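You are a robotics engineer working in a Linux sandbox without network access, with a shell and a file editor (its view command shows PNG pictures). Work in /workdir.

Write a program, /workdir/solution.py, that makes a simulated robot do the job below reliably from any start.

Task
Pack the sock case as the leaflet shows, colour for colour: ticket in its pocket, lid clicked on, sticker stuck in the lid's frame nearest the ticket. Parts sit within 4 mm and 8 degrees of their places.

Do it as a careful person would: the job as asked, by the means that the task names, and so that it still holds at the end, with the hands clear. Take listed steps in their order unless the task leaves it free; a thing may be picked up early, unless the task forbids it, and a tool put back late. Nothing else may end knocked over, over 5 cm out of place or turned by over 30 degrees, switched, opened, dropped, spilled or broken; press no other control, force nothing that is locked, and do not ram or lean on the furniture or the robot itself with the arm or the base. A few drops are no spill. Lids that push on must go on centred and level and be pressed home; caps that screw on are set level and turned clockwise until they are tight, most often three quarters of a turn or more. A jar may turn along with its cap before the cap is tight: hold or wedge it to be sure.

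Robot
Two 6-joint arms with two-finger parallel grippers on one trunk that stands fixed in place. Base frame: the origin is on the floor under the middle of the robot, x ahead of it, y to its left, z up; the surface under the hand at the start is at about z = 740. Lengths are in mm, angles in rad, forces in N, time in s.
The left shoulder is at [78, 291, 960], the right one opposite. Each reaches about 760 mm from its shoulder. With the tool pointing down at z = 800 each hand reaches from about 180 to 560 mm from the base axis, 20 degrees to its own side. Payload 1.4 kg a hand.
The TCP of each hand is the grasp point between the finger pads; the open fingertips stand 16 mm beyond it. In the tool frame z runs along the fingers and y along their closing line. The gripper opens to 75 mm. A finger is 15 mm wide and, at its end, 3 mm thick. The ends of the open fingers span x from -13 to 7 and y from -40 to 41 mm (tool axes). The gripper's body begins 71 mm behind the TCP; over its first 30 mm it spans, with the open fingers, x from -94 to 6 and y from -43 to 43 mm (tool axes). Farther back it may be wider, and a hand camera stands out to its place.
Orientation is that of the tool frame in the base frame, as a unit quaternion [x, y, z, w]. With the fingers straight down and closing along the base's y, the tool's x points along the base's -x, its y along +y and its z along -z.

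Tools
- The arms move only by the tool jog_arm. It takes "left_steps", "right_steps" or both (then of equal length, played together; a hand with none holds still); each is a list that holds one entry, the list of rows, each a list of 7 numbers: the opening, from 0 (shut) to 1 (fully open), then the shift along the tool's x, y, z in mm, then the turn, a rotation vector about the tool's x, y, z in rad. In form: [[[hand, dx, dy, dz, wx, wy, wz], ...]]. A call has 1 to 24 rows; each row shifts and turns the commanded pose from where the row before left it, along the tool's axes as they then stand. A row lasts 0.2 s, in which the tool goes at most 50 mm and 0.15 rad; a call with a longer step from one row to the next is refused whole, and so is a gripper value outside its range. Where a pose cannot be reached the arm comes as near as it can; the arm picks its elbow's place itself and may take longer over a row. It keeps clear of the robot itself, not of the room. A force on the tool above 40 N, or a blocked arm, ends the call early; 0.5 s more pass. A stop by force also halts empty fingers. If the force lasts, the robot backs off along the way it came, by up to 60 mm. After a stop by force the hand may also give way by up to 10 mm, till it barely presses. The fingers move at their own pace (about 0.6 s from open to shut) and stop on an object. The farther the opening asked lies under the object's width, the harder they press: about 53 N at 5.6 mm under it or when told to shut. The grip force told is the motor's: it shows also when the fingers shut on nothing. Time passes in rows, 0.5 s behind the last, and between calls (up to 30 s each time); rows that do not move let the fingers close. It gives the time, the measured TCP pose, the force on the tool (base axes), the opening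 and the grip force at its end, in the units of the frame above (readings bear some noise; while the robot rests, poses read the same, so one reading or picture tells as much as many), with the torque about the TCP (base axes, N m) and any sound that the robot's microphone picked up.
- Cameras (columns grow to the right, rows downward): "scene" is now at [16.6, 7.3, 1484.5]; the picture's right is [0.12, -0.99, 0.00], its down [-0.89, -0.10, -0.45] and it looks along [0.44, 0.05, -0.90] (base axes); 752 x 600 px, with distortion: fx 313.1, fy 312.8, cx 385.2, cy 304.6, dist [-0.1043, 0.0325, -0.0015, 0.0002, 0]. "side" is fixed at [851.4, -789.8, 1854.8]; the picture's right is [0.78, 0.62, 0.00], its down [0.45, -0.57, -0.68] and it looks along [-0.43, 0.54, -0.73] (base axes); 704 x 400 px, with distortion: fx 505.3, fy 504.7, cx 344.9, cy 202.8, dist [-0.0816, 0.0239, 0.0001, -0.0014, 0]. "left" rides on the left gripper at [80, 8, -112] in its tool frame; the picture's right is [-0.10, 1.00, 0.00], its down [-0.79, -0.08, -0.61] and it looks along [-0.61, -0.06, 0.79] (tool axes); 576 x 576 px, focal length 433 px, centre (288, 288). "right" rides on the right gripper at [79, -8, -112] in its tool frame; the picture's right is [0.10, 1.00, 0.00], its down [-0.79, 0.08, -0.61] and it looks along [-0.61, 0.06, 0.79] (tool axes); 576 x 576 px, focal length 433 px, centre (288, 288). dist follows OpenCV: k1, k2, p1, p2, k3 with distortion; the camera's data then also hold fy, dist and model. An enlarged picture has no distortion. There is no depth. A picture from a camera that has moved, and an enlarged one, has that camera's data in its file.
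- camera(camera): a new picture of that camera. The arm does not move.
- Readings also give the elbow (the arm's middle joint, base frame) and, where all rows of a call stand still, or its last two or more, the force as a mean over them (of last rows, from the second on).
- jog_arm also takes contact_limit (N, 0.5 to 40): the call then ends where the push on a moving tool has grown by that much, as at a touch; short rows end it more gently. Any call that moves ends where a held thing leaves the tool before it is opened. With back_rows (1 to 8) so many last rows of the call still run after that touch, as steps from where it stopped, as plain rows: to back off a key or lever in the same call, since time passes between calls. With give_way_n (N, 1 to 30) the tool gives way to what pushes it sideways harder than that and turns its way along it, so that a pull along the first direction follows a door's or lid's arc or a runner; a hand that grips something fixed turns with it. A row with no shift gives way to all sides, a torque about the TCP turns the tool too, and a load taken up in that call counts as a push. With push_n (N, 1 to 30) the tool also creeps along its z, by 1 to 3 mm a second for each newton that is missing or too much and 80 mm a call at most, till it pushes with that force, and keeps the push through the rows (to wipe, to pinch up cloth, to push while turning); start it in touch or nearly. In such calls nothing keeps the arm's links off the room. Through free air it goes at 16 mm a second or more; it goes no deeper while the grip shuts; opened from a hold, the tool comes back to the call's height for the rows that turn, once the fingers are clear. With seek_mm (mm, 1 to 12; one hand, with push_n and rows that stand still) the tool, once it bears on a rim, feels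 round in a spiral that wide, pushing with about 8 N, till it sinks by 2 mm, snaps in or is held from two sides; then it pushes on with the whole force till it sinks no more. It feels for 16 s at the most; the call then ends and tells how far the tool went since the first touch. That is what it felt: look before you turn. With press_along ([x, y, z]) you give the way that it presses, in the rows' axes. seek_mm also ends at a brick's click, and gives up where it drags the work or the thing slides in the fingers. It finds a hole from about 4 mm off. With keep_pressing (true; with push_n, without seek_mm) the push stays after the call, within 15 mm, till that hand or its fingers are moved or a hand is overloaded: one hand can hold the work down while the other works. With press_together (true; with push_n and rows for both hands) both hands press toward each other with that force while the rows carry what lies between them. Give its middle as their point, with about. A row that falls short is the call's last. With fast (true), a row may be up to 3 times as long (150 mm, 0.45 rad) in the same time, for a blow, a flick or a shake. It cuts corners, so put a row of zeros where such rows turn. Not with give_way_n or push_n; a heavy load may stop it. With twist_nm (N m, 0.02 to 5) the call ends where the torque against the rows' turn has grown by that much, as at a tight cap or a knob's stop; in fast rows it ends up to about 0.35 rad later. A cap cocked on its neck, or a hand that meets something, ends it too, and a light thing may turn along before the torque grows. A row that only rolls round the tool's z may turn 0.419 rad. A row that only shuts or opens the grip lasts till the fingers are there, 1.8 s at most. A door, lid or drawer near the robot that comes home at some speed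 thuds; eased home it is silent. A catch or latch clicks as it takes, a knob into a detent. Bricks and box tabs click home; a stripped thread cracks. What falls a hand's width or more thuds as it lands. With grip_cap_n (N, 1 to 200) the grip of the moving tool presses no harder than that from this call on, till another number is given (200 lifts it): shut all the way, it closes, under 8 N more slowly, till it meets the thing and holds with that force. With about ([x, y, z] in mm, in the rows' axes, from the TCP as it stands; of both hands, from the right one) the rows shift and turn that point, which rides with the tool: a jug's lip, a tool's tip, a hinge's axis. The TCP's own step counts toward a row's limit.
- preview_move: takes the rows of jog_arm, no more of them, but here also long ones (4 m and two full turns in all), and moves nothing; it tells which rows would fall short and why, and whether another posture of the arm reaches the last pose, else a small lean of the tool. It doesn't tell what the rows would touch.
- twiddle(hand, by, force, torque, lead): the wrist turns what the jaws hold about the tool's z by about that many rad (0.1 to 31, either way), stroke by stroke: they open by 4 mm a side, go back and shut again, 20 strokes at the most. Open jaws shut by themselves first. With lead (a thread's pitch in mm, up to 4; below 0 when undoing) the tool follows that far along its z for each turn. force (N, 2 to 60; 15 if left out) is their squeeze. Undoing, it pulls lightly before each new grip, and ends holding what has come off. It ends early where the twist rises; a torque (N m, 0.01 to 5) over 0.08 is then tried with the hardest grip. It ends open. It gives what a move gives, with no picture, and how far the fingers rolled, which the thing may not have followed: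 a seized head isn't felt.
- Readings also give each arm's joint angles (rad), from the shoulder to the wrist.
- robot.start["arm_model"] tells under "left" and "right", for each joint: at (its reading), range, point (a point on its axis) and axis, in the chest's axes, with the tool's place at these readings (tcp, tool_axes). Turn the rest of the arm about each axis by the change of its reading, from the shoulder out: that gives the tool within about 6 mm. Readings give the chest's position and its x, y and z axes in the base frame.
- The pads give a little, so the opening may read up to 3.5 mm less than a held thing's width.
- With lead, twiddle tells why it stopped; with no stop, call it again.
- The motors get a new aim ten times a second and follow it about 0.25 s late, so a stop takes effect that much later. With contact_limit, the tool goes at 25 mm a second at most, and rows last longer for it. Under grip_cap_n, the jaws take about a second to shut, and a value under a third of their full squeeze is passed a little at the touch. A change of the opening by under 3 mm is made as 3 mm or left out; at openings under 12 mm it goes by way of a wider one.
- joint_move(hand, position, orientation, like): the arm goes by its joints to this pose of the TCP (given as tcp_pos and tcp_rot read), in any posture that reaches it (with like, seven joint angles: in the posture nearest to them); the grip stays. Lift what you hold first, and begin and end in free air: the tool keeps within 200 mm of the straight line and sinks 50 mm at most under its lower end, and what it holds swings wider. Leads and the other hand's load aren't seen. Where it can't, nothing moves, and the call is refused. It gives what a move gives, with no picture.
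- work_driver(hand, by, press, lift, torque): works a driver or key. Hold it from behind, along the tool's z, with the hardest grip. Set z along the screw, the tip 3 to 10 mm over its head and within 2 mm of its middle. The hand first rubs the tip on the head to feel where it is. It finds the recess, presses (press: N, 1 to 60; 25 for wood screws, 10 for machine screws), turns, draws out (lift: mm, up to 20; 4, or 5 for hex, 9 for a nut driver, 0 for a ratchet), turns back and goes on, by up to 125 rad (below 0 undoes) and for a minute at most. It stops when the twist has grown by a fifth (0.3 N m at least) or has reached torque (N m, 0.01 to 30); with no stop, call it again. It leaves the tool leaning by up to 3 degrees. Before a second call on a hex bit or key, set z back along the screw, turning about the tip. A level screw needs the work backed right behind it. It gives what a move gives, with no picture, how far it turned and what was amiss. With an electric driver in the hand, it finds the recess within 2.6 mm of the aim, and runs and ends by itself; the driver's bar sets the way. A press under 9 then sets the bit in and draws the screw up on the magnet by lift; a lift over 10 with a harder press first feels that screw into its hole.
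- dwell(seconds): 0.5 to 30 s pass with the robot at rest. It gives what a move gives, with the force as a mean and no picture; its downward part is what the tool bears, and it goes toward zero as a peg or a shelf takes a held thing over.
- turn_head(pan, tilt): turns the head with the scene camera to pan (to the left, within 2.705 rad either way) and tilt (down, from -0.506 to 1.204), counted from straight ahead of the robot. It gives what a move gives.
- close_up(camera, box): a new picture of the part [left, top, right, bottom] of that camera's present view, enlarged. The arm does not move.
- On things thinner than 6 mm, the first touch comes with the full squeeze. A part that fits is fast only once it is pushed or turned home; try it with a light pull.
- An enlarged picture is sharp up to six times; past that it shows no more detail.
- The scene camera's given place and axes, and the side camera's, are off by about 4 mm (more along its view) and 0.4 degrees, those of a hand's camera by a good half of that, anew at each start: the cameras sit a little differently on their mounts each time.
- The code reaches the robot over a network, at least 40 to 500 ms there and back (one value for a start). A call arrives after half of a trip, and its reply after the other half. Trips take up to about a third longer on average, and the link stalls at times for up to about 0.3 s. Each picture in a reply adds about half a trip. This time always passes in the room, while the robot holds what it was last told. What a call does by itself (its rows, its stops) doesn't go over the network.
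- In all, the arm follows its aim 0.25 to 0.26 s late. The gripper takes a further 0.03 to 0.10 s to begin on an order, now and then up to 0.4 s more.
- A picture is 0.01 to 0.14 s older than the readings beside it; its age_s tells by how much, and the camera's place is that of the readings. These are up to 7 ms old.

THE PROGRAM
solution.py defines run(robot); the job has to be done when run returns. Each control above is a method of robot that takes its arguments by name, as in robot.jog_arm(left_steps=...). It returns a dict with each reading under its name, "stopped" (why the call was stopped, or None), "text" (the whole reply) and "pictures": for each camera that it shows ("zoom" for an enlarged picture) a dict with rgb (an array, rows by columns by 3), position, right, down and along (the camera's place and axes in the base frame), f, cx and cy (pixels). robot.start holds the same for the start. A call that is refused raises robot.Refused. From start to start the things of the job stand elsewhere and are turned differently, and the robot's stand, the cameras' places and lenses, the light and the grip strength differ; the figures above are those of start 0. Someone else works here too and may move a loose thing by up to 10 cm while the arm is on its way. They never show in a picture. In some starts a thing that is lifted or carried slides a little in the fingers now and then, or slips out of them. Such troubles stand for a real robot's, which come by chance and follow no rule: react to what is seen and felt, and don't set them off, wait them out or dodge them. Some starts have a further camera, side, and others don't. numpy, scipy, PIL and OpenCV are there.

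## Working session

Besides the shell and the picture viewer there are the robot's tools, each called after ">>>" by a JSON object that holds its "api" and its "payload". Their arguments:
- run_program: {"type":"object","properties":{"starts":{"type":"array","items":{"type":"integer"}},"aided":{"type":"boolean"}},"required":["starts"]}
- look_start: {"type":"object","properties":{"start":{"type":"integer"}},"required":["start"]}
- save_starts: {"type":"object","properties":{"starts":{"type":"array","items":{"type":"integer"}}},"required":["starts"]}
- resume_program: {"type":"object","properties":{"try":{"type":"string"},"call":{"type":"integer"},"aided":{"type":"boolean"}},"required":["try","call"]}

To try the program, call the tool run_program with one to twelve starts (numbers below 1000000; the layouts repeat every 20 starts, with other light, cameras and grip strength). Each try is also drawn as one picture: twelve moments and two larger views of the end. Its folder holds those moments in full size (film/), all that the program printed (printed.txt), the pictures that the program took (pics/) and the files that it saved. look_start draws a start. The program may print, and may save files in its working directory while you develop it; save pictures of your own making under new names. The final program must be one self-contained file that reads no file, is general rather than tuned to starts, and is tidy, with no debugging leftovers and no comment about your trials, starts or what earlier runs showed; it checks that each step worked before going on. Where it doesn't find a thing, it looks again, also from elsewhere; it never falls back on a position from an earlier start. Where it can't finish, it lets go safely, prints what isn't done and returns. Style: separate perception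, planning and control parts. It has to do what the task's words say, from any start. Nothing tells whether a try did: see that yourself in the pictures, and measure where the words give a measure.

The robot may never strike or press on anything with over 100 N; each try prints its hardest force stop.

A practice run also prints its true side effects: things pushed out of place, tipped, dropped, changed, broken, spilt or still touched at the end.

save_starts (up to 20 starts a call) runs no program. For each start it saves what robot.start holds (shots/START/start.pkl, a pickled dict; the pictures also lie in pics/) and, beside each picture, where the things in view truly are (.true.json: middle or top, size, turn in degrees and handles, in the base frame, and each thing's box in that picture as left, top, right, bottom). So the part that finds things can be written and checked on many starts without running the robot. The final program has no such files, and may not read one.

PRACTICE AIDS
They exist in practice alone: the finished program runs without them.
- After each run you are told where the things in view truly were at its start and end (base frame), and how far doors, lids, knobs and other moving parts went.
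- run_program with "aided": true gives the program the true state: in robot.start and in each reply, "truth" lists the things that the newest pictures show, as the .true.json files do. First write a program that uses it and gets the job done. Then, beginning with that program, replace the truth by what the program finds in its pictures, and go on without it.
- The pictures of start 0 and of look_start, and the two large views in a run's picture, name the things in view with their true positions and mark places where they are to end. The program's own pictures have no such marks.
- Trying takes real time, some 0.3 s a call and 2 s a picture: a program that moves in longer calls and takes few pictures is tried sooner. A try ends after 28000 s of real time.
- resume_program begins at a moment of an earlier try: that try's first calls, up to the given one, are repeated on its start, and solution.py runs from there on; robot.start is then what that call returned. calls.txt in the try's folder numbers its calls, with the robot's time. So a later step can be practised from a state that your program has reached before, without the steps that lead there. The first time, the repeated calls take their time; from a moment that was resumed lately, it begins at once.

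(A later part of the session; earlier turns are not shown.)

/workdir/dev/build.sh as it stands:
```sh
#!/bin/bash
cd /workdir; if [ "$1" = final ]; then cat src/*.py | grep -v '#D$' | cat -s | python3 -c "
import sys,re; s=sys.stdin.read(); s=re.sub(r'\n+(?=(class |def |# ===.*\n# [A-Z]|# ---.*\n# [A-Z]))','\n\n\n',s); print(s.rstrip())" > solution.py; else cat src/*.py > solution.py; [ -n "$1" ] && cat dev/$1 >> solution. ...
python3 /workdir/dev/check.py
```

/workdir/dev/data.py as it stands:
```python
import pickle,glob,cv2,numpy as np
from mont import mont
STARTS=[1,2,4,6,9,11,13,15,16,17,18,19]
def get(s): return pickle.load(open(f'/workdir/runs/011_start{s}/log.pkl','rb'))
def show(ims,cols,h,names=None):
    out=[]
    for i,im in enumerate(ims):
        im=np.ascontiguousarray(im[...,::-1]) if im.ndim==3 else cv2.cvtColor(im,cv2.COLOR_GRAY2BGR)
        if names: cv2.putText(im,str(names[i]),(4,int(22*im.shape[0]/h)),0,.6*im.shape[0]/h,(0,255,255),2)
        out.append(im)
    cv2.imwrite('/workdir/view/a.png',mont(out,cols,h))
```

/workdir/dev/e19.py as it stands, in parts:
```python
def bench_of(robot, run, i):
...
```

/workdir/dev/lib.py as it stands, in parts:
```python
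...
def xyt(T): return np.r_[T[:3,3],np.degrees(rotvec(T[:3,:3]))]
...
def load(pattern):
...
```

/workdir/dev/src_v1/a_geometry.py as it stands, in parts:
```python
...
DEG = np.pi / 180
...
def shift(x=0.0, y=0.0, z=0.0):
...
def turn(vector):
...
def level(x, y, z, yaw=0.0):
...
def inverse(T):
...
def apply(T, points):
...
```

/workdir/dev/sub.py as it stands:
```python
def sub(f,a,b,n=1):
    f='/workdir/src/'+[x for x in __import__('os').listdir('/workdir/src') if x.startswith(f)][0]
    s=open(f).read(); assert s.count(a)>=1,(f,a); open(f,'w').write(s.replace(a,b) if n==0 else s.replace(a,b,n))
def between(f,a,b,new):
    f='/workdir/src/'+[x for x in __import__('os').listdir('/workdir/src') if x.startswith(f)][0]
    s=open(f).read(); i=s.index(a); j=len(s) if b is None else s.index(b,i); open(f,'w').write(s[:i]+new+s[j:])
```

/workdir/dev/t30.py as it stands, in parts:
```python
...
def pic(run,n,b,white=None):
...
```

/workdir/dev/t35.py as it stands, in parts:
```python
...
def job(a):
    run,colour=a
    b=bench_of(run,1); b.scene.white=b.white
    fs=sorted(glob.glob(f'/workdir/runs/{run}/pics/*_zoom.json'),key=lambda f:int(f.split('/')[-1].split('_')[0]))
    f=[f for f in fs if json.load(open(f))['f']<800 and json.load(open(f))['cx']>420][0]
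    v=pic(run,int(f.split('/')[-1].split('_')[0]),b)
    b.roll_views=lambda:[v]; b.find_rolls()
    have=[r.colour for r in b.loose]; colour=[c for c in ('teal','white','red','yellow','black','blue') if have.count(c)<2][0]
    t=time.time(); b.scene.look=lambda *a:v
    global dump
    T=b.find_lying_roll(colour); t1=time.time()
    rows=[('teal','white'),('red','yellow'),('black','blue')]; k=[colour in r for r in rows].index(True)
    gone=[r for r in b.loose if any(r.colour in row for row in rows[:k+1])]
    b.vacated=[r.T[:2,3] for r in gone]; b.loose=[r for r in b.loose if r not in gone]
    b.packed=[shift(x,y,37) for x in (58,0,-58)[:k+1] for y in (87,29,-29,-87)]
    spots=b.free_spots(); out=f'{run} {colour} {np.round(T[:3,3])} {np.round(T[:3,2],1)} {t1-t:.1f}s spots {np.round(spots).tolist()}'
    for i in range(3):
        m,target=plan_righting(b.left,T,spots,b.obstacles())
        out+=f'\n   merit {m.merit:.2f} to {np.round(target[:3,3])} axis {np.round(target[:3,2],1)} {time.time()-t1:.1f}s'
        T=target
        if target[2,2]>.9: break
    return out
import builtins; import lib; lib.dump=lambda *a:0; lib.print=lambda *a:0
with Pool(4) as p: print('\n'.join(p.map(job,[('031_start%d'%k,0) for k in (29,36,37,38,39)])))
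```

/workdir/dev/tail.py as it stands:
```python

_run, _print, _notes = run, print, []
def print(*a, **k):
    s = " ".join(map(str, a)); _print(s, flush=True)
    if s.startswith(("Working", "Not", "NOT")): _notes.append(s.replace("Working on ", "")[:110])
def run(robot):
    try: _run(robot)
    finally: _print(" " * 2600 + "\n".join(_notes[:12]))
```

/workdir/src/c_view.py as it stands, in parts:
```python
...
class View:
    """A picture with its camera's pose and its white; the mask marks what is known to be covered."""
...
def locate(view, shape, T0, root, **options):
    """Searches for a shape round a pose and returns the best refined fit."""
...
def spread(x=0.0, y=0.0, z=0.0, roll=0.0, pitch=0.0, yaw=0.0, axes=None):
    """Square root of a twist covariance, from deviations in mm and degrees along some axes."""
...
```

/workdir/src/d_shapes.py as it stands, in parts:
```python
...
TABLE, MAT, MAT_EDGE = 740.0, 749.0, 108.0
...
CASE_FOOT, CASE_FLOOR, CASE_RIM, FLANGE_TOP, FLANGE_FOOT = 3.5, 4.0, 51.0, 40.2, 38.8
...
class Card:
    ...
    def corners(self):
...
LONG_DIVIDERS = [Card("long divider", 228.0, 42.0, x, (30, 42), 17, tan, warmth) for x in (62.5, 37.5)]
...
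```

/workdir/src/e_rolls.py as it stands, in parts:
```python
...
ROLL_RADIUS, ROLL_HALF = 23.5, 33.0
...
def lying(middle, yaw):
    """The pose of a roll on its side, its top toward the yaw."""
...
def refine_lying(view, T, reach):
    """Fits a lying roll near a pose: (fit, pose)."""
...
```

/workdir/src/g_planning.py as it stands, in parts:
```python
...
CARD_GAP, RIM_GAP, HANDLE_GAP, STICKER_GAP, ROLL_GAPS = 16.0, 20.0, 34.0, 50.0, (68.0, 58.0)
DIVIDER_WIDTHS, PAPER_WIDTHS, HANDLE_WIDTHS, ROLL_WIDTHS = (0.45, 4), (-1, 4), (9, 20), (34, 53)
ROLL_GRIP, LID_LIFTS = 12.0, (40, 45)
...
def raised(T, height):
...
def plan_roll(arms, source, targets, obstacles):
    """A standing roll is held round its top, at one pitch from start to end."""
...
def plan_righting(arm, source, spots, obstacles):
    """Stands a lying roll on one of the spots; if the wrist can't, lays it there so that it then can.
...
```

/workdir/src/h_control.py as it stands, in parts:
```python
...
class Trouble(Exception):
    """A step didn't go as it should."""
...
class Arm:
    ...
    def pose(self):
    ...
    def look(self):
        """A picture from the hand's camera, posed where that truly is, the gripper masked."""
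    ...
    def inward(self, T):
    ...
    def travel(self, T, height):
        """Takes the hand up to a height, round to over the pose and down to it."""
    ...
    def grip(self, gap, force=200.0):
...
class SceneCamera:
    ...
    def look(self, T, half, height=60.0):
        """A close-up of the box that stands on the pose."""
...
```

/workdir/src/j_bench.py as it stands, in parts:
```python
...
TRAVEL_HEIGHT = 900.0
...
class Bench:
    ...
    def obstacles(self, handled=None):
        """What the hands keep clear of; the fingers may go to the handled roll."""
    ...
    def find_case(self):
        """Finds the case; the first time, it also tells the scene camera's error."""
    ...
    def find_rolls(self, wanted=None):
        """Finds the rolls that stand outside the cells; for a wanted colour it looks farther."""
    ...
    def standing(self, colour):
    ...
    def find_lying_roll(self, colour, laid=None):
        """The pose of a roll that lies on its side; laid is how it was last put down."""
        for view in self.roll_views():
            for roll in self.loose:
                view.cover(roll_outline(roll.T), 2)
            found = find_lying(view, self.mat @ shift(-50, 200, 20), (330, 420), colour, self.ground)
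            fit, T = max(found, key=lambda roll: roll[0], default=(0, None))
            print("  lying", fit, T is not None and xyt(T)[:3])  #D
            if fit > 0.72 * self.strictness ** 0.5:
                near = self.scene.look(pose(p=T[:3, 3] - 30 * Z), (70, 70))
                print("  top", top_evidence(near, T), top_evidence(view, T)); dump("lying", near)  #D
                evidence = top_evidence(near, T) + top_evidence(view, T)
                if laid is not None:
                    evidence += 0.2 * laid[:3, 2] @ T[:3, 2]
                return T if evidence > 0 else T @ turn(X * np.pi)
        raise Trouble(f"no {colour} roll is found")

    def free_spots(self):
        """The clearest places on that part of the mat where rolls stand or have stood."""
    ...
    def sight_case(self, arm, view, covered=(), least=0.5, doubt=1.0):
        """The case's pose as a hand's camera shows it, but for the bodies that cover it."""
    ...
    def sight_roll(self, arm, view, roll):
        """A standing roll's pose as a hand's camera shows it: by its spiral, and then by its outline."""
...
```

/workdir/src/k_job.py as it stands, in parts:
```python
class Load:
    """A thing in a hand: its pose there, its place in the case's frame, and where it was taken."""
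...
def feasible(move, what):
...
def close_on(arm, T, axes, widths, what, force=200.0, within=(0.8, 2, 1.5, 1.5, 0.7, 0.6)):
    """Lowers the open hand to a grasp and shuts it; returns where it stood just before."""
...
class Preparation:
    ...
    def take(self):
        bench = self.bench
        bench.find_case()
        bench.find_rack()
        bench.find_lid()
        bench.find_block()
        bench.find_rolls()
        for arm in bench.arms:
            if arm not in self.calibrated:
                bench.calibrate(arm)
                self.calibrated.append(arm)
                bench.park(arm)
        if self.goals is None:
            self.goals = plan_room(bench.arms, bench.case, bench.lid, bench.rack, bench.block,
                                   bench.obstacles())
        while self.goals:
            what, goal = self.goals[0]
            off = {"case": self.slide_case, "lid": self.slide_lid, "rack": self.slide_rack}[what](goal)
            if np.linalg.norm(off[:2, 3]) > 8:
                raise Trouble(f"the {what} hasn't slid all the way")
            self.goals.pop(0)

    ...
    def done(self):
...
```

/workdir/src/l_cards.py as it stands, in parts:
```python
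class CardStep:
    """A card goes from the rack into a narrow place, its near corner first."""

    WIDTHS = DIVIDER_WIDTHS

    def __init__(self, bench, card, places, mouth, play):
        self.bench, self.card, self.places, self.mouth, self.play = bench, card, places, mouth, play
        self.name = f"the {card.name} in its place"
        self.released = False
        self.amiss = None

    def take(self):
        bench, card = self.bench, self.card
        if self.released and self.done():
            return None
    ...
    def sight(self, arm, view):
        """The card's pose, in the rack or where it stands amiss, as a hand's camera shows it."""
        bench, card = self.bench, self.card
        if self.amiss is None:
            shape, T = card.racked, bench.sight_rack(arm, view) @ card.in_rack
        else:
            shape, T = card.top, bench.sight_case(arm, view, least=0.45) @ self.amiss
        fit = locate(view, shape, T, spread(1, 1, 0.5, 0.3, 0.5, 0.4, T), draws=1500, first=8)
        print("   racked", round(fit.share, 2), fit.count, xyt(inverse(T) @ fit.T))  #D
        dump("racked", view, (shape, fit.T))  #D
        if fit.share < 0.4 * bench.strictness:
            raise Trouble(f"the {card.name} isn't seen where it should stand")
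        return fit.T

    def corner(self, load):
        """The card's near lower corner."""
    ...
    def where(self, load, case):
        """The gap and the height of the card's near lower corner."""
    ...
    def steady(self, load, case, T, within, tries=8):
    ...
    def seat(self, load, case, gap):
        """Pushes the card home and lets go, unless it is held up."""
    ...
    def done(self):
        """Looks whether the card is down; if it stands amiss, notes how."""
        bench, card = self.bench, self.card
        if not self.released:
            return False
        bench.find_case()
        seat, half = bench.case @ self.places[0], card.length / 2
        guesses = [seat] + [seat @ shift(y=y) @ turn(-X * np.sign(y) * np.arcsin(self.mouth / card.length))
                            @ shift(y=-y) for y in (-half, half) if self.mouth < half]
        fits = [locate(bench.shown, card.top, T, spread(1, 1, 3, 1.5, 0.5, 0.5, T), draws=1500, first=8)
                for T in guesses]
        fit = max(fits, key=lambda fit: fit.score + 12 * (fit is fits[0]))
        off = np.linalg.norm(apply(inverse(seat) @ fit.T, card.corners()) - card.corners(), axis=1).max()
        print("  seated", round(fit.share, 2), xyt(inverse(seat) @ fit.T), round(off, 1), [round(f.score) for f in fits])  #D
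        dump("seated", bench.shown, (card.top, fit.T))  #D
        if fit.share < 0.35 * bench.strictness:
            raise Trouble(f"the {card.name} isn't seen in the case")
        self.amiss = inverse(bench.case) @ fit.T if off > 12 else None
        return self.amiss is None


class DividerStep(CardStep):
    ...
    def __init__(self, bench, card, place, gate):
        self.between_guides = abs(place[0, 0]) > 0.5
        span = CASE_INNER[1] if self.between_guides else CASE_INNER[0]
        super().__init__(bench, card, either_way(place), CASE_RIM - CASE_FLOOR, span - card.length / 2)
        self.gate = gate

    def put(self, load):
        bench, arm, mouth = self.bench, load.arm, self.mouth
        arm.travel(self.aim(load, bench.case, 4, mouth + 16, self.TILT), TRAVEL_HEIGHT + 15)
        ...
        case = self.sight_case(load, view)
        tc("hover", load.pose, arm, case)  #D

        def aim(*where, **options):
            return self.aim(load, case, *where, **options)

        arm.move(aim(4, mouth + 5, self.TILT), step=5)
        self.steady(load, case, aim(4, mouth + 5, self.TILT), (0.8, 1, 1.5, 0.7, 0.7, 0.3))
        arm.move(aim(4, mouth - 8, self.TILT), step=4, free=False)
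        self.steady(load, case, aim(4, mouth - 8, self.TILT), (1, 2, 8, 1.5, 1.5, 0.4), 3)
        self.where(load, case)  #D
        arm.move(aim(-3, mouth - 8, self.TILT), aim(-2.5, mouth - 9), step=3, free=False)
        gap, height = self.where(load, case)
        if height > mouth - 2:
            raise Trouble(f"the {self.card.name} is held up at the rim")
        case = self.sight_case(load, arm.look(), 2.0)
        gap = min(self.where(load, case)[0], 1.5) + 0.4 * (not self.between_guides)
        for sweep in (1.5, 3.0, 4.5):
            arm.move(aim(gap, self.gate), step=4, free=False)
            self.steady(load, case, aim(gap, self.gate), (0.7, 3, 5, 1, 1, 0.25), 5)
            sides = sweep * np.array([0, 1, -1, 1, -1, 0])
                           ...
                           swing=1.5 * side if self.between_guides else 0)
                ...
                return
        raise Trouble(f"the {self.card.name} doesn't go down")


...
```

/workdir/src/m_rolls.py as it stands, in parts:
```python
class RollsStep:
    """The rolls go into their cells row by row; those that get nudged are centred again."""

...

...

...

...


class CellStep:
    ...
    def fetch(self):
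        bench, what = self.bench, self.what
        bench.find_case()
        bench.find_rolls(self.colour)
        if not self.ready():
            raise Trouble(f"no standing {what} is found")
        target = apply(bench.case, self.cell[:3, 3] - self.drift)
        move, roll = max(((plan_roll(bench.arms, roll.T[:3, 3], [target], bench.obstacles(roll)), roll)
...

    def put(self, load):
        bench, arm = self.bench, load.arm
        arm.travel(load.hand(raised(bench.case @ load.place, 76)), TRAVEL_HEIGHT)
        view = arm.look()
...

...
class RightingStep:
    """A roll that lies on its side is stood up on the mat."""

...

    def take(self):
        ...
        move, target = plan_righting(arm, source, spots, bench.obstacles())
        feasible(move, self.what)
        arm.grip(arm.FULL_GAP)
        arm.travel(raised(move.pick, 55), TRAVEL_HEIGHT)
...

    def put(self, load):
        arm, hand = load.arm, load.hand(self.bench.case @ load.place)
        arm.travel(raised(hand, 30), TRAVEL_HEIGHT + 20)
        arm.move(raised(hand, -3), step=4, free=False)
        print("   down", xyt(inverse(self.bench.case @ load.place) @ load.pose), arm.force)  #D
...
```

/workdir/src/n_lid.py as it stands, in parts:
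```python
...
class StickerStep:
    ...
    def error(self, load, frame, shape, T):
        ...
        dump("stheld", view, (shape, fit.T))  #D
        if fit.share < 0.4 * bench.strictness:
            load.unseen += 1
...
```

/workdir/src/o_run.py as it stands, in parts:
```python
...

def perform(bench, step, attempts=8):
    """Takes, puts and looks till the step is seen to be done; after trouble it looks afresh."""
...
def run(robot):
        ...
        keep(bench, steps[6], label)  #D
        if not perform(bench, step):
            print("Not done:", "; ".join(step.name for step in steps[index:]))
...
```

```bash
cd /workdir/dev; sed -i 's/    T=b.find_lying_roll(colour); t1=time.time()/    T=b.find_lying_roll(colour,lying((0,0,0),0)); t1=time.time()/; s/(29,36,37,38,39)/(38,)/' t35.py; python3 t35.py; cat > t36.py <<'E'
from lib import *
from multiprocessing import Pool
def job(f):
    d,Ts=pickle.load(open(f,'rb')); v=View.__new__(View); v.__dict__=d
    n=int(f.split('/d')[-1][:3]); run=f.split('/')[-2]
    case=load(run+'/d%03d_case'%(n-1))[1]
    rel=inverse(case)@Ts[0]
    if abs(rel[0,0])<.5 or abs(rel[0,3])>50: return None
    card=LONG_DIVIDERS[0]; seat=case@level(29*np.sign(rel[0,3]),0,CASE_FLOOR)
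    a=locate(v,card.top,seat,spread(1, 1, 3, 1.5, 0.5, 0.5, seat),draws=1500,first=8)
    b=locate(v,card.top,seat,spread(3,1,0.3,0.1,0.5,1.5,seat),draws=1500,first=8)
    o=lambda fit:np.linalg.norm(apply(inverse(seat) @ fit.T, card.corners()) - card.corners(), axis=1).max()
    return '%s %d | %d %.1f | %d %.1f %s'%(run[:3]+run[9:],n,a.score,o(a),b.score,o(b),np.round(xyt(inverse(seat)@b.T),1))
fs=sorted(glob.glob('/workdir/runs/03[1]_start*/d*seated.pkl')+glob.glob('/workdir/runs/027_start11/d*seated.pkl'))
with Pool(4) as p: print('\n'.join(x for x in p.map(job,fs) if x))
E
python3 t36.py
```

```text
031_start38 white [727. 524. 764.] [ 1.  -0.3 -0. ] 3.5s spots [[600.0, 421.0], [408.0, 373.0], [360.0, 349.0], [616.0, 373.0], [440.0, 405.0], [344.0, 237.0], [352.0, 301.0], [552.0, 413.0]]
   merit -1.22 to [360. 349. 772.] axis [0.9 0.5 0. ] 1.5s
   merit 0.96 to [360. 349. 772.] axis [-0.3 -1.   0. ] 2.8s
   merit 0.96 to [408. 373. 782.] axis [0. 0. 1.] 3.2s
02711 35 | -50 11.8 | -47 8.7 [ 6.7  3.1  0.  -0.   0.1  0.6]
02711 37 | -57 11.2 | -49 8.6 [ 7.   3.1  0.  -0.   0.1  0.5]
02711 51 | 76 10.3 | 86 7.5 [ 6.7  3.   0.  -0.   0.1 -0. ]
02711 53 | 76 10.3 | 84 7.5 [ 6.7  3.   0.  -0.   0.1 -0. ]
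02711 61 | 106 3.1 | 110 1.9 [ 1.4 -0.8 -0.1 -0.   0.  -0.2]
02711 70 | 110 2.1 | 112 1.9 [ 1.5 -0.9 -0.1 -0.   0.  -0.1]
03121 23 | 112 1.7 | 103 1.9 [ 1.2 -0.6  0.   0.   0.  -0.3]
03121 32 | 100 1.8 | 101 1.8 [ 1.7 -0.6  0.   0.   0.  -0. ]
03129 21 | 96 1.6 | 96 1.3 [ 0.9 -0.8 -0.1  0.   0.  -0. ]
03129 30 | 89 1.9 | 86 0.6 [ 0.3 -0.5  0.  -0.   0.   0. ]
03131 26 | 107 2.3 | 109 1.9 [ 1.1 -0.9 -0.1 -0.   0.  -0.3]
03131 35 | 107 2.4 | 109 2.0 [ 1.1 -1.1 -0.1 -0.   0.  -0.3]
03135 26 | -41 5.7 | 34 30.7 [15.3 -1.3  0.1  0.   0.2 -7.6]
03135 28 | -56 5.5 | 37 30.7 [15.3 -1.2  0.1  0.   0.2 -7.6]
03135 36 | -44 12.5 | 43 31.0 [14.9  0.2  0.1  0.   0.2 -8. ]
03135 38 | -55 9.7 | 41 31.2 [15.1  1.8  0.1  0.   0.2 -8. ]
03135 46 | -46 2.9 | 37 31.1 [14.2  1.7  0.   0.   0.2 -8.5]
03135 48 | -49 3.2 | 39 31.1 [14.2  1.7  0.   0.   0.2 -8.4]
03135 56 | 103 2.1 | 108 1.7 [ 1.5 -0.6 -0.   0.   0.  -0. ]
03135 65 | 115 2.1 | 116 1.6 [ 1.1 -0.5 -0.1  0.   0.   0.2]
03136 21 | -65 6.7 | -60 5.6 [ 5.4 -0.   0.   0.   0.1 -0. ]
03136 23 | -50 6.6 | -48 6.1 [ 5.3  1.1  0.1 -0.   0.1 -0.3]
03136 31 | 84 9.0 | 89 8.1 [ 4.8  0.3  0.  -0.   0.1  1.6]
03136 40 | 100 1.7 | 102 1.8 [ 1.7  0.5  0.1 -0.   0.   0. ]
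03137 27 | 108 2.4 | 109 2.0 [ 1.3 -0.9 -0.1 -0.   0.  -0.2]
03137 36 | 105 1.7 | 107 1.9 [ 1.6 -0.8  0.   0.   0.  -0. ]
03138 29 | 97 1.7 | 100 2.0 [ 1.6 -0.6 -0.  -0.   0.  -0.1]
03138 38 | 101 3.3 | 92 2.2 [ 1.7 -1.3 -0.   0.   0.  -0.1]
03139 21 | 106 2.9 | 110 1.9 [ 1.8 -0.7 -0.1  0.   0.   0. ]
03139 30 | 103 2.1 | 104 1.2 [ 0.9 -0.7 -0.1  0.   0.   0. ]
```

```bash
cd /workdir; cat > /tmp/e.py <<'E'
import sys; sys.path.insert(0,'/workdir/dev')
from sub import *
sub('l_','''    WIDTHS = DIVIDER_WIDTHS

    def __init__''','''    WIDTHS = DIVIDER_WIDTHS
    seat_doubt, tolerance = (1, 1, 3, 1.5, 0.5, 0.5), 12.0

    def __init__''')
sub('l_','''        fit = locate(view, shape, T, spread(1, 1, 0.5, 0.3, 0.5, 0.4, T), draws=1500, first=8)
''','''        root = spread(1, 1, 0.5, 0.3, 0.5, 0.4, T) * (1 if self.amiss is None else 2)
        fit = locate(view, shape, T, root, draws=1500, first=8)
''')
sub('l_','if fit.share < 0.4 * bench.strictness:','if fit.share < 0.33 * bench.strictness:')
between('l_','        guesses = [seat] + [seat','        fit = max(fits, key','''        tipped = [seat @ shift(y=y) @ turn(-X * np.sign(y) * np.arcsin(self.mouth / card.length)) @ shift(y=-y)
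                  for y in (-half, half) if self.mouth < half]
        fits = [locate(bench.shown, card.top, T, spread(*doubt, T), draws=1500, first=8)
                for T, doubt in [(seat, self.seat_doubt)] + [(T, CardStep.seat_doubt) for T in tipped]]
''')
sub('l_','if off > 12 else None','if off > self.tolerance else None')
sub('l_','''        self.gate = gate
''','''        self.gate = gate
        if self.between_guides:
            self.seat_doubt, self.tolerance = (2.5, 1, 0.3, 0.1, 0.5, 1), 4.2
''')
between('l_','        arm.move(aim(4, mouth - 8, self.TILT), step=4, free=False)','        case = self.sight_case(load, arm.look(), 2.0)','''        for push, depth in ((3, 8), (6, 5), (8, 10)):
            arm.move(aim(4, mouth - depth, self.TILT), step=4, free=False)
            self.steady(load, case, aim(4, mouth - depth, self.TILT), (1, 2, 8, 1.5, 1.5, 0.4), 3)
            self.where(load, case)  #D
            arm.move(aim(-push, mouth - depth, self.TILT), step=3, free=False)
            self.where(load, case)  #D
            arm.move(aim(0.5 - push, mouth - 9), step=3, free=False)
            height = self.where(load, case)[1]
            if height < mouth - 2 and self.rise(load, case) < 6.5:
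                break
            arm.move(aim(0, mouth - 4, self.TILT), step=4, free=False)
        else:
            raise Trouble(f"the {self.card.name} is held up at the rim")
''')
between('l_','        for sweep in (1.5, 3.0, 4.5):','        raise Trouble(f"the {self.card.name} doesn','''        for sweep, start in ((1.5, 0), (3.0, 7), (4.5, 0)):
            arm.move(aim(gap, self.gate - start), step=4, free=False)
            if not start:
                self.steady(load, case, aim(gap, self.gate), (0.7, 3, 5, 1, 1, 0.25), 5)
            sides = sweep * np.array([0, 1, -1, 1, -1, 0])
            arm.move(*[aim(gap - 0.7, self.gate - max(4 + 2 * k, start), side=0 if self.between_guides else side,
                           swing=1.5 * side if self.between_guides else 0)
                       for k, side in enumerate(sides)], step=2, free=False)
            if self.where(load, case)[1] < self.gate - 7 and self.seat(load, case, gap):
                return
''')
sub('l_','''    def put(self, load):
        bench, arm, mouth = self.bench, load.arm, self.mouth
        arm.travel(self.aim(load, bench.case, 4, mouth + 16''','''    def rise(self, load, case):
        """How much higher the far end is than the near one."""
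        return -2 * (inverse(case) @ load.pose)[2, :3] @ self.corner(load)[:3, 3]

    def put(self, load):
        bench, arm, mouth = self.bench, load.arm, self.mouth
        arm.travel(self.aim(load, bench.case, 4, mouth + 16''')
# rolls: shared taking, and clearing the way
between('m_','        target = apply(bench.case, self.cell[:3, 3] - self.drift)','    def put(self, load):','''        load, self.sense = take_roll(bench, bench.standing(self.colour),
                                     [apply(bench.case, self.cell[:3, 3] - self.drift)])
        return load

''')
sub('m_','''        bench, what = self.bench, self.what
        bench.find_case()''','''        bench = self.bench
        bench.find_case()''')
sub('m_','f"no standing {what} is found"','f"no standing {self.what} is found"')
sub('m_','class RollsStep:','''def take_roll(bench, rolls, targets):
    """Takes that of some standing rolls which goes best to a target; returns the load and its sense."""
    move, roll = max(((plan_roll(bench.arms, roll.T[:3, 3], targets, bench.obstacles(roll)), roll)
                      for roll in rolls), key=lambda choice: choice[0].score)
    what = f"{roll.colour} roll"
    arm, grasp = feasible(move, what).arm, inverse(roll.T) @ move.pick
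    arm.grip(ROLL_GAPS[0])
    arm.travel(raised(move.pick, 50), TRAVEL_HEIGHT)
    seen = bench.sight_roll(arm, arm.look(), roll)
    aim = pose(p=(seen - roll.T)[:3, 3]) @ move.pick
    hand = close_on(arm, aim, aim, ROLL_WIDTHS, what, ROLL_GRIP, (2, 1.5, 2, 1.2, 1.2, 5))
    held = inverse(hand) @ pose(roll.T[:3, :3], seen[:3, 3])
    held[1, 3] = 0
    bench.loose.remove(roll)
    bench.vacated.append(roll.T[:2, 3])
    return Load(arm, held, inverse(bench.case) @ move.place @ inverse(grasp), ROLL_WIDTHS), roll.sense


class RollsStep:''')
sub('m_','''    """A roll that lies on its side is stood up on the mat."""''','''    """A roll that lies on its side is stood up on the mat; one that is in the way is set aside first."""''')
sub('m_','''        feasible(move, self.what)
''','''        if move.merit < 0 and bench.loose:
            behind = source[:3, 3] + 120 * arm.inward(source)
            roll = min(bench.loose, key=lambda roll: np.linalg.norm(roll.T[:3, 3] - behind))
            spot = max(spots, key=lambda spot: np.linalg.norm(spot - behind[:2]))
            return take_roll(bench, [roll], [(*spot, MAT + ROLL_HALF)])[0]
        feasible(move, self.what)
''')
sub('m_','''        bench = self.bench
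        source = bench.find_lying_roll(self.colour, self.laid)
''','''        bench = self.bench
        if self.done():
            return None
        source = bench.find_lying_roll(self.colour, self.laid)
''')
sub('m_','''        arm.travel(raised(hand, 30), TRAVEL_HEIGHT + 20)
''','''        arm.travel(raised(hand, 40), TRAVEL_HEIGHT + 20)
''')
sub('o_','def perform(bench, step, attempts=8):','def perform(bench, step, attempts=10):')
sub('o_','        if not perform(bench, step):','        if not perform(bench, step, 4 if isinstance(step, RollsStep) else 10):')
E
python3 /tmp/e.py; dev/build.sh; cd dev; cat >> t35.py <<'E'
b=bench_of('031_start38',1)
def test():
    run='031_start38'; b.scene.white=b.white
    fs=sorted(glob.glob(f'/workdir/runs/{run}/pics/*_zoom.json'),key=lambda f:int(f.split('/')[-1].split('_')[0]))
    f=[f for f in fs if json.load(open(f))['f']<800 and json.load(open(f))['cx']>420][0]
    v=pic(run,int(f.split('/')[-1].split('_')[0]),b)
    b.roll_views=lambda:[v]; b.find_rolls(); b.scene.look=lambda *a:v
    T=b.find_lying_roll('white',lying((0,0,0),0))
    gone=[r for r in b.loose if r.colour in('teal','white')]
    b.vacated=[r.T[:2,3] for r in gone]; b.loose=[r for r in b.loose if r not in gone]
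    for i in range(3):
        spots=b.free_spots(); m,t=plan_righting(b.left,T,spots,b.obstacles()); builtins.print(m.merit,t[:3,3],t[:3,2])
        if m.merit>0: break
        behind=T[:3,3]+120*b.left.inward(T); roll=min(b.loose,key=lambda r:np.linalg.norm(r.T[:3,3]-behind)); spot=max(spots,key=lambda s:np.linalg.norm(s-behind[:2]))
        mv=plan_roll(b.arms,roll.T[:3,3],[(*spot,782)],b.obstacles(roll)); builtins.print(roll.colour,roll.T[:2,3],spot,mv.merit)
        b.vacated.append(roll.T[:2,3].copy()); roll.T[:2,3]=spot
test()
E
python3 t35.py | tail -5
```

```text
yellow [573.33 530.88] [344.41 236.91] 1.0
-0.5387837276949439 [408.41 372.91 772.5 ] [0. 1. 0.]
red [493.56 466.74] [360.41 348.91] 1.0
-0.5387837276949439 [488.41 444.91 772.5 ] [ 0.5  -0.87  0.  ]
red [512.43 349.24] [440.41 364.91] 1.0
```

```bash
cd /workdir/dev; cat > t37.py <<'E'
from t30 import *
b=bench_of('031_start38',17); b.loose=[]
spots=np.array([[408.,373],[344,237]])
for x,y in ((724.2,525.5),(727,524),(730,522)):
  print(x,y,[ (yaw,round(plan_righting(b.left,lying((x,y,763.5),yaw*DEG),spots,b.obstacles())[0].merit,2)) for yaw in (-25,-20,-15,-10,-5,0,5)])
run='031_start38'; b.scene.white=b.white
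fs=sorted(glob.glob(f'/workdir/runs/{run}/pics/*_zoom.json'),key=lambda f:int(f.split('/')[-1].split('_')[0]))
fs=[f for f in fs if json.load(open(f))['f']<800 and json.load(open(f))['cx']>420]
for f in fs[:24:3]:
    v=pic(run,int(f.split('/')[-1].split('_')[0]),b)
    fit,T=refine_lying(v,lying((725,524,763.5),-0.1),10); print(round(fit,2),T[:3,3],np.degrees(np.arctan2(T[1,2],T[0,2])))
d,_=pickle.load(open(f'/workdir/runs/{run}/d146_lying.pkl','rb')); v=View.__new__(View); v.__dict__=d
fit,T=refine_lying(v,lying((725,524,763.5),-0.1),10); print('near',round(fit,2),T[:3,3],np.degrees(np.arctan2(T[1,2],T[0,2])))
E
python3 t37.py
```

```text
724.2 525.5 [(-25, np.float64(-0.54)), (-20, np.float64(-0.54)), (-15, np.float64(-0.42)), (-10, np.float64(0.08)), (-5, np.float64(0.24)), (0, np.float64(0.34)), (5, np.float64(0.17))]
727 524 [(-25, np.float64(-0.56)), (-20, np.float64(-0.54)), (-15, np.float64(-0.54)), (-10, np.float64(-0.03)), (-5, np.float64(0.16)), (0, np.float64(0.26)), (5, np.float64(0.09))]
730 522 [(-25, np.float64(-0.91)), (-20, np.float64(-0.54)), (-15, np.float64(-0.54)), (-10, np.float64(-0.25)), (-5, np.float64(0.08)), (0, np.float64(0.17)), (5, np.float64(-0.02))]
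0.61 [724.29 520.7  763.5 ] -24.810551758136047
0.85 [724.2 525.5 763.5] -6.791274580955961
0.85 [724.23 525.47 763.5 ] -6.983483315298392
0.85 [724.23 525.51 763.5 ] -6.649199920244027
0.85 [724.22 525.49 763.5 ] -6.6780891494853565
0.86 [724.18 525.55 763.5 ] -6.739472793425789
0.27 [722.82 517.03 763.5 ] 14.199431790554861
0.28 [723.24 516.05 763.5 ] 11.67752112779992
near 0.89 [724.6  525.25 763.5 ] -7.693428622175426
```

```bash
cd /workdir; cat > /tmp/e.py <<'E'
import sys; sys.path.insert(0,'/workdir/dev')
from sub import *
between('m_','        if move.merit < 0 and bench.loose:','        feasible(move, self.what)','''        behind = source[:3, 3] + 120 * arm.inward(source)
        in_way = [roll for roll in bench.loose if np.linalg.norm(roll.T[:3, 3] - behind) < 100]
        if move.merit < 0 and in_way:
            spot = max(spots, key=lambda spot: np.linalg.norm(spot - behind[:2]))
            return take_roll(bench, in_way, [(*spot, MAT + ROLL_HALF)])[0]
''')
sub('j_','''                print("  top", top_evidence''','''                T = refine_lying(near, T, 4)[1]
                print("  top", top_evidence''')
E
python3 /tmp/e.py; dev/build.sh
```

```text
(no output)
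```

>>> {"api": "run_program", "payload": {"starts": [49,56,57,58,59,41,51,55,22,24,26,33]}}

```text
start 49: the program ran to its end; ended at 2055 s after 870 calls; force stops 0; side effects: none; picture: runs/032_start49/film.png
truly, at the start (base frame, mm): long divider middle [346.0, -410.0, 774.0], turned -90.0 degrees; long divider middle [321.0, -410.0, 774.0], turned -90.0 degrees; short divider middle [296.0, -410.0, 774.0], turned -90.0 degrees; short divider middle [271.0, -410.0, 774.0], turned -90.0 degrees; short divider middle [246.0, -410.0, 774.0], turned -90.0 degrees; pink ticket middle [221.0, -410.0, 786.0], turned -90.0 degrees; teal rolled face cloth middle [336.0, 142.0, 782.0], turned 50.0 degrees; white rolled face cloth middle [493.0, 175.0, 782.0], turned -11.0 degrees; white rolled face cloth middle [520.0, 324.0, 782.0], turned -103.0 degrees; teal rolled face cloth middle [267.0, 228.0, 782.0], turned -52.0 degrees; red sock roll middle [358.0, 227.0, 782.0], turned 72.0 degrees; yellow sock roll middle [624.0, 239.0, 763.0], turned 97.0 degrees; red sock roll middle [415.0, 310.0, 782.0], turned -168.0 degrees; yellow sock roll middle [257.0, 146.0, 782.0], turned 2.0 degrees; black sock roll middle [556.0, 62.0, 782.0], turned 100.0 degrees; black sock roll middle [265.0, 30.0, 782.0], turned -4.0 degrees
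truly, at the end (base frame, mm): long divider middle [486.0, -109.0, 774.0], turned 89.0 degrees; long divider middle [428.0, -109.0, 774.0], turned 89.0 degrees; short divider middle [457.0, -51.0, 774.0], turned 0.0 degrees; short divider middle [456.0, -109.0, 774.0], turned -1.0 degrees; short divider middle [455.0, -166.0, 774.0], turned 0.0 degrees; pink ticket middle [351.0, -109.0, 786.0], turned -90.0 degrees; teal rolled face cloth middle [517.0, -23.0, 786.0], turned 49.0 degrees; white rolled face cloth middle [515.0, -80.0, 786.0], turned -55.0 degrees; white rolled face cloth middle [513.0, -139.0, 786.0], turned -162.0 degrees; teal rolled face cloth middle [515.0, -196.0, 786.0], turned -81.0 degrees; red sock roll middle [457.0, -21.0, 786.0], turned 56.0 degrees; yellow sock roll middle [455.0, -195.0, 786.0], turned 41.0 degrees; red sock roll middle [456.0, -137.0, 786.0], turned 102.0 degrees; yellow sock roll middle [457.0, -79.0, 786.0], turned 16.0 degrees; black sock roll middle [398.0, -77.0, 786.0], turned 85.0 degrees; black sock roll middle [399.0, -20.0, 786.0], turned 25.0 degrees
                                                                                                                                                                                                                                                                                                                                                                                                                                                                                                                                                                                                                                                                                                                                                                                                                                                                                                                                                                                                                                                                                                                                                                                                                                                                                                                    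                                                                                                                                                                                                                                                                                                                                                                                                                                                                                                                                                                                                                                                                                                                                                                                                                                                                                                                                                                                                                                                                                                                                                                                                          the long divider in its place: the long divider is held up at the rim

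start 56: the program ran to its end; ended at 1857 s after 846 calls; force stops 0; side effects: none; picture: runs/032_start56/film.png
truly, at the start (base frame, mm): long divider middle [346.0, -310.0, 774.0], turned -90.0 degrees; long divider middle [321.0, -310.0, 774.0], turned -90.0 degrees; short divider middle [296.0, -310.0, 774.0], turned -90.0 degrees; short divider middle [271.0, -310.0, 774.0], turned -90.0 degrees; short divider middle [246.0, -310.0, 774.0], turned -90.0 degrees; pink ticket middle [221.0, -310.0, 786.0], turned -90.0 degrees; teal rolled face cloth middle [320.0, 246.0, 782.0], turned -90.0 degrees; white rolled face cloth middle [535.0, 233.0, 782.0], turned -142.0 degrees; white rolled face cloth middle [488.0, 418.0, 782.0], turned 180.0 degrees; teal rolled face cloth middle [403.0, 297.0, 782.0], turned -51.0 degrees; red sock roll middle [421.0, 418.0, 782.0], turned -159.0 degrees; yellow sock roll middle [287.0, 350.0, 782.0], turned 97.0 degrees; red sock roll middle [245.0, 181.0, 782.0], turned -100.0 degrees; yellow sock roll middle [618.0, 422.0, 764.0], turned -95.0 degrees; black sock roll middle [338.0, 161.0, 782.0], turned -5.0 degrees; black sock roll middle [288.0, 98.0, 782.0], turned -1.0 degrees
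truly, at the end (base frame, mm): long divider middle [486.0, -10.0, 774.0], turned 90.0 degrees; long divider middle [428.0, -10.0, 774.0], turned 90.0 degrees; short divider middle [456.0, 48.0, 774.0], turned 0.0 degrees; short divider middle [456.0, -10.0, 774.0], turned 0.0 degrees; short divider middle [457.0, -67.0, 774.0], turned 0.0 degrees; pink ticket middle [351.0, -12.0, 786.0], turned -90.0 degrees; teal rolled face cloth middle [515.0, -95.0, 786.0], turned -103.0 degrees; white rolled face cloth middle [515.0, -38.0, 786.0], turned 176.0 degrees; white rolled face cloth middle [514.0, 19.0, 786.0], turned 103.0 degrees; teal rolled face cloth middle [513.0, 78.0, 786.0], turned -82.0 degrees; red sock roll middle [456.0, -39.0, 786.0], turned 126.0 degrees; yellow sock roll middle [456.0, 19.0, 786.0], turned 34.0 degrees; red sock roll middle [455.0, 76.0, 786.0], turned -101.0 degrees; yellow sock roll middle [455.0, -95.0, 786.0], turned 118.0 degrees; black sock roll middle [396.0, 77.0, 786.0], turned -9.0 degrees; black sock roll middle [397.0, 18.0, 786.0], turned -91.0 degrees
                                                                                                                                                                                                                                                                                                                                                                                                                                                                                                                                                                                                                                                                                                                                                                                                                                                                                                                                                                                                                                                                                                                                                                                                                                                                                                                                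                                                                                                                                                                                                                                                                                                                                                                                                                                                                                                                                                                                                                                                                                                                                                                                                                                                                                                                                                                                                                                                   a yellow roll in its cell: the left hand's camera doesn't show the yellow roll where it should be
a yellow roll stood up: the left arm was stopped: stopped in row 10 (left hand): the held thing left the tool;

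start 57: the program did not end by itself; ended at 11 s after 5 calls; force stops 0; side effects: none; picture: runs/032_start57/film.png
truly, at the start (base frame, mm): long divider middle [296.0, -260.0, 774.0], turned -90.0 degrees; long divider middle [271.0, -260.0, 774.0], turned -90.0 degrees; short divider middle [246.0, -260.0, 774.0], turned -90.0 degrees; short divider middle [221.0, -260.0, 774.0], turned -90.0 degrees; short divider middle [196.0, -260.0, 774.0], turned -90.0 degrees; teal rolled face cloth middle [270.0, 296.0, 782.0], turned -90.0 degrees; white rolled face cloth middle [443.0, 285.0, 782.0], turned 7.0 degrees; white rolled face cloth middle [486.0, 466.0, 782.0], turned -157.0 degrees; teal rolled face cloth middle [186.0, 358.0, 782.0], turned 5.0 degrees; red sock roll middle [354.0, 300.0, 782.0], turned 8.0 degrees; yellow sock roll middle [574.0, 357.0, 764.0], turned 91.0 degrees; red sock roll middle [191.0, 453.0, 782.0], turned -1.0 degrees; yellow sock roll middle [365.0, 378.0, 782.0], turned -121.0 degrees; black sock roll middle [514.0, 235.0, 782.0], turned -143.0 degrees; black sock roll middle [220.0, 200.0, 782.0], turned 37.0 degrees; blue sock roll middle [380.0, 211.0, 782.0], turned -86.0 degrees
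truly, at the end (base frame, mm): long divider middle [296.0, -260.0, 774.0], turned -90.0 degrees; long divider middle [271.0, -260.0, 774.0], turned -90.0 degrees; short divider middle [246.0, -260.0, 774.0], turned -90.0 degrees; short divider middle [221.0, -260.0, 774.0], turned -90.0 degrees; short divider middle [196.0, -260.0, 774.0], turned -90.0 degrees; teal rolled face cloth middle [270.0, 296.0, 782.0], turned -90.0 degrees; white rolled face cloth middle [443.0, 285.0, 782.0], turned 7.0 degrees; white rolled face cloth middle [486.0, 466.0, 782.0], turned -157.0 degrees; teal rolled face cloth middle [186.0, 358.0, 782.0], turned 5.0 degrees; red sock roll middle [354.0, 300.0, 782.0], turned 8.0 degrees; yellow sock roll middle [574.0, 357.0, 764.0], turned 91.0 degrees; red sock roll middle [191.0, 453.0, 782.0], turned -1.0 degrees; yellow sock roll middle [365.0, 378.0, 782.0], turned -121.0 degrees; black sock roll middle [514.0, 235.0, 782.0], turned -143.0 degrees; black sock roll middle [220.0, 200.0, 782.0], turned 37.0 degrees; blue sock roll middle [380.0, 211.0, 782.0], turned -86.0 degrees
== 0 the things found and within reach 0.0

start 58: the program ran to its end; ended at 1652 s after 894 calls; force stops 0; side effects: none; picture: runs/032_start58/film.png
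truly, at the start (base frame, mm): long divider middle [446.0, -210.0, 774.0], turned -90.0 degrees; long divider middle [421.0, -210.0, 774.0], turned -90.0 degrees; short divider middle [396.0, -210.0, 774.0], turned -90.0 degrees; short divider middle [371.0, -210.0, 774.0], turned -90.0 degrees; short divider middle [346.0, -210.0, 774.0], turned -90.0 degrees; pink ticket middle [321.0, -210.0, 786.0], turned -90.0 degrees; teal rolled face cloth middle [417.0, 370.0, 782.0], turned -120.0 degrees; white rolled face cloth middle [632.0, 427.0, 782.0], turned -122.0 degrees; white rolled face cloth middle [727.0, 522.0, 764.0], turned 83.0 degrees; teal rolled face cloth middle [348.0, 234.0, 782.0], turned 3.0 degrees; red sock roll middle [515.0, 346.0, 782.0], turned 98.0 degrees; yellow sock roll middle [576.0, 528.0, 782.0], turned 168.0 degrees; red sock roll middle [496.0, 463.0, 782.0], turned -69.0 degrees; yellow sock roll middle [349.0, 451.0, 782.0], turned -84.0 degrees; black sock roll middle [610.0, 264.0, 782.0], turned -74.0 degrees; black sock roll middle [430.0, 262.0, 782.0], turned -23.0 degrees
truly, at the end (base frame, mm): long divider middle [557.0, 56.0, 774.0], turned -97.0 degrees; long divider middle [499.0, 63.0, 774.0], turned -97.0 degrees; short divider middle [534.0, 116.0, 774.0], turned -7.0 degrees; short divider middle [527.0, 59.0, 774.0], turned 173.0 degrees; short divider middle [522.0, 2.0, 774.0], turned 173.0 degrees; pink ticket middle [325.0, -211.0, 786.0], turned -89.0 degrees; teal rolled face cloth middle [574.0, -32.0, 786.0], turned -167.0 degrees; white rolled face cloth middle [587.0, 82.0, 786.0], turned -121.0 degrees; white rolled face cloth middle [727.0, 522.0, 764.0], turned 83.0 degrees; teal rolled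 face cloth middle [593.0, 137.0, 786.0], turned 5.0 degrees; red sock roll middle [525.0, 30.0, 786.0], turned -19.0 degrees; yellow sock roll middle [528.0, 88.0, 786.0], turned 169.0 degrees; red sock roll middle [537.0, 145.0, 786.0], turned -100.0 degrees; yellow sock roll middle [516.0, -28.0, 786.0], turned 160.0 degrees; black sock roll middle [472.0, 93.0, 786.0], turned -42.0 degrees; black sock roll middle [480.0, 153.0, 786.0], turned -33.0 degrees
                                                                                                                                                                                                                                                                                                                                                                                                                                                                                                                                                                                                                                                                                                                                                                                                                                                                                                                                                                                                                                                                                                                                                                                                                                                                                                                                                                                                                                                                                                                                                                                                                                                                                                                                                                                                                                 a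 white roll stood up: the left arm can't reach there
a white roll stood up: no hand can move the lying white roll
a white roll stood up: no hand can move the lying white roll
a white roll stood up: no hand can move the lying white roll
a white roll stood up: no hand can move the lying white roll
a white roll stood up: no hand can move the lying white roll
a white roll stood up: no hand can move the lying white roll
a white roll stood up: no hand can move the lying white roll
a white roll stood up: no hand can move the lying white roll
a yellow roll in its cell: the yellow roll doesn't go into its cell
a yellow roll in its cell: the yellow roll doesn't go into its cell
a white roll stood up: no hand can move the lying white roll

start 59: the program ran to its end; ended at 1788 s after 805 calls; force stops 0; side effects: none; picture: runs/032_start59/film.png
truly, at the start (base frame, mm): long divider middle [346.0, -310.0, 774.0], turned -90.0 degrees; long divider middle [321.0, -310.0, 774.0], turned -90.0 degrees; short divider middle [296.0, -310.0, 774.0], turned -90.0 degrees; short divider middle [271.0, -310.0, 774.0], turned -90.0 degrees; short divider middle [246.0, -310.0, 774.0], turned -90.0 degrees; pink ticket middle [221.0, -310.0, 786.0], turned -90.0 degrees; teal rolled face cloth middle [320.0, 246.0, 782.0], turned -90.0 degrees; white rolled face cloth middle [618.0, 251.0, 763.0], turned -90.0 degrees; white rolled face cloth middle [344.0, 428.0, 782.0], turned -168.0 degrees; teal rolled face cloth middle [250.0, 282.0, 782.0], turned -119.0 degrees; red sock roll middle [415.0, 246.0, 782.0], turned 98.0 degrees; yellow sock roll middle [359.0, 169.0, 782.0], turned -59.0 degrees; red sock roll middle [433.0, 407.0, 782.0], turned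 -4.0 degrees; yellow sock roll middle [399.0, 315.0, 782.0], turned 177.0 degrees; black sock roll middle [458.0, 163.0, 782.0], turned -164.0 degrees; black sock roll middle [273.0, 178.0, 782.0], turned 152.0 degrees
truly, at the end (base frame, mm): long divider middle [486.0, -8.0, 774.0], turned 90.0 degrees; long divider middle [428.0, -8.0, 774.0], turned 90.0 degrees; short divider middle [457.0, 50.0, 774.0], turned 0.0 degrees; short divider middle [457.0, -9.0, 774.0], turned 0.0 degrees; short divider middle [456.0, -67.0, 774.0], turned 0.0 degrees; pink ticket middle [350.0, -10.0, 786.0], turned -90.0 degrees; teal rolled face cloth middle [513.0, 78.0, 786.0], turned -104.0 degrees; white rolled face cloth middle [514.0, -37.0, 786.0], turned -114.0 degrees; white rolled face cloth middle [514.0, 20.0, 786.0], turned 101.0 degrees; teal rolled face cloth middle [513.0, -96.0, 786.0], turned 166.0 degrees; red sock roll middle [457.0, -36.0, 786.0], turned 69.0 degrees; yellow sock roll middle [456.0, -94.0, 786.0], turned -89.0 degrees; red sock roll middle [455.0, 79.0, 786.0], turned -51.0 degrees; yellow sock roll middle [456.0, 19.0, 786.0], turned 40.0 degrees; black sock roll middle [399.0, 21.0, 786.0], turned 167.0 degrees; black sock roll middle [399.0, 79.0, 786.0], turned 152.0 degrees

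start 41: the program did not end by itself; ended at 17 s after 12 calls; force stops 0; side effects: none; picture: runs/032_start41/film.png
truly, at the start (base frame, mm): long divider middle [446.0, -210.0, 774.0], turned -90.0 degrees; long divider middle [421.0, -210.0, 774.0], turned -90.0 degrees; short divider middle [396.0, -210.0, 774.0], turned -90.0 degrees; short divider middle [371.0, -210.0, 774.0], turned -90.0 degrees; short divider middle [346.0, -210.0, 774.0], turned -90.0 degrees; pink ticket middle [321.0, -210.0, 786.0], turned -90.0 degrees; teal rolled face cloth middle [402.0, 335.0, 782.0], turned -88.0 degrees; white rolled face cloth middle [623.0, 337.0, 782.0], turned -26.0 degrees; white rolled face cloth middle [610.0, 510.0, 782.0], turned 4.0 degrees; teal rolled face cloth middle [371.0, 425.0, 782.0], turned -115.0 degrees; red sock roll middle [341.0, 313.0, 782.0], turned -3.0 degrees; yellow sock roll middle [575.0, 430.0, 782.0], turned -89.0 degrees; red sock roll middle [493.0, 519.0, 782.0], turned -7.0 degrees; yellow sock roll middle [505.0, 369.0, 782.0], turned 73.0 degrees; black sock roll middle [610.0, 264.0, 782.0], turned -74.0 degrees; black sock roll middle [397.0, 236.0, 782.0], turned -100.0 degrees
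truly, at the end (base frame, mm): long divider middle [446.0, -210.0, 774.0], turned -90.0 degrees; long divider middle [421.0, -210.0, 774.0], turned -90.0 degrees; short divider middle [396.0, -210.0, 774.0], turned -90.0 degrees; short divider middle [371.0, -210.0, 774.0], turned -90.0 degrees; short divider middle [346.0, -210.0, 774.0], turned -90.0 degrees; pink ticket middle [321.0, -210.0, 786.0], turned -90.0 degrees; teal rolled face cloth middle [402.0, 335.0, 782.0], turned -88.0 degrees; white rolled face cloth middle [623.0, 337.0, 782.0], turned -26.0 degrees; white rolled face cloth middle [610.0, 510.0, 782.0], turned 4.0 degrees; teal rolled face cloth middle [371.0, 425.0, 782.0], turned -115.0 degrees; red sock roll middle [341.0, 313.0, 782.0], turned -3.0 degrees; yellow sock roll middle [575.0, 430.0, 782.0], turned -89.0 degrees; red sock roll middle [493.0, 519.0, 782.0], turned -7.0 degrees; yellow sock roll middle [505.0, 369.0, 782.0], turned 73.0 degrees; black sock roll middle [610.0, 264.0, 782.0], turned -74.0 degrees; black sock roll middle [397.0, 236.0, 782.0], turned -100.0 degrees
== 0 the things found and within reach 0.0
  find case [558.7  92.8 756.7   0.4  -0.4   0.3] 0.9
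  find rack [ 393.6 -207.8  749.     0.     0.     0.3] 0.85
  find lid [ 574.  -216.9  749.     0.     0.     0.3] 1.0

start 51: the program ran to its end; ended at 904 s after 507 calls; force stops 0; side effects: none; picture: runs/032_start51/film.png
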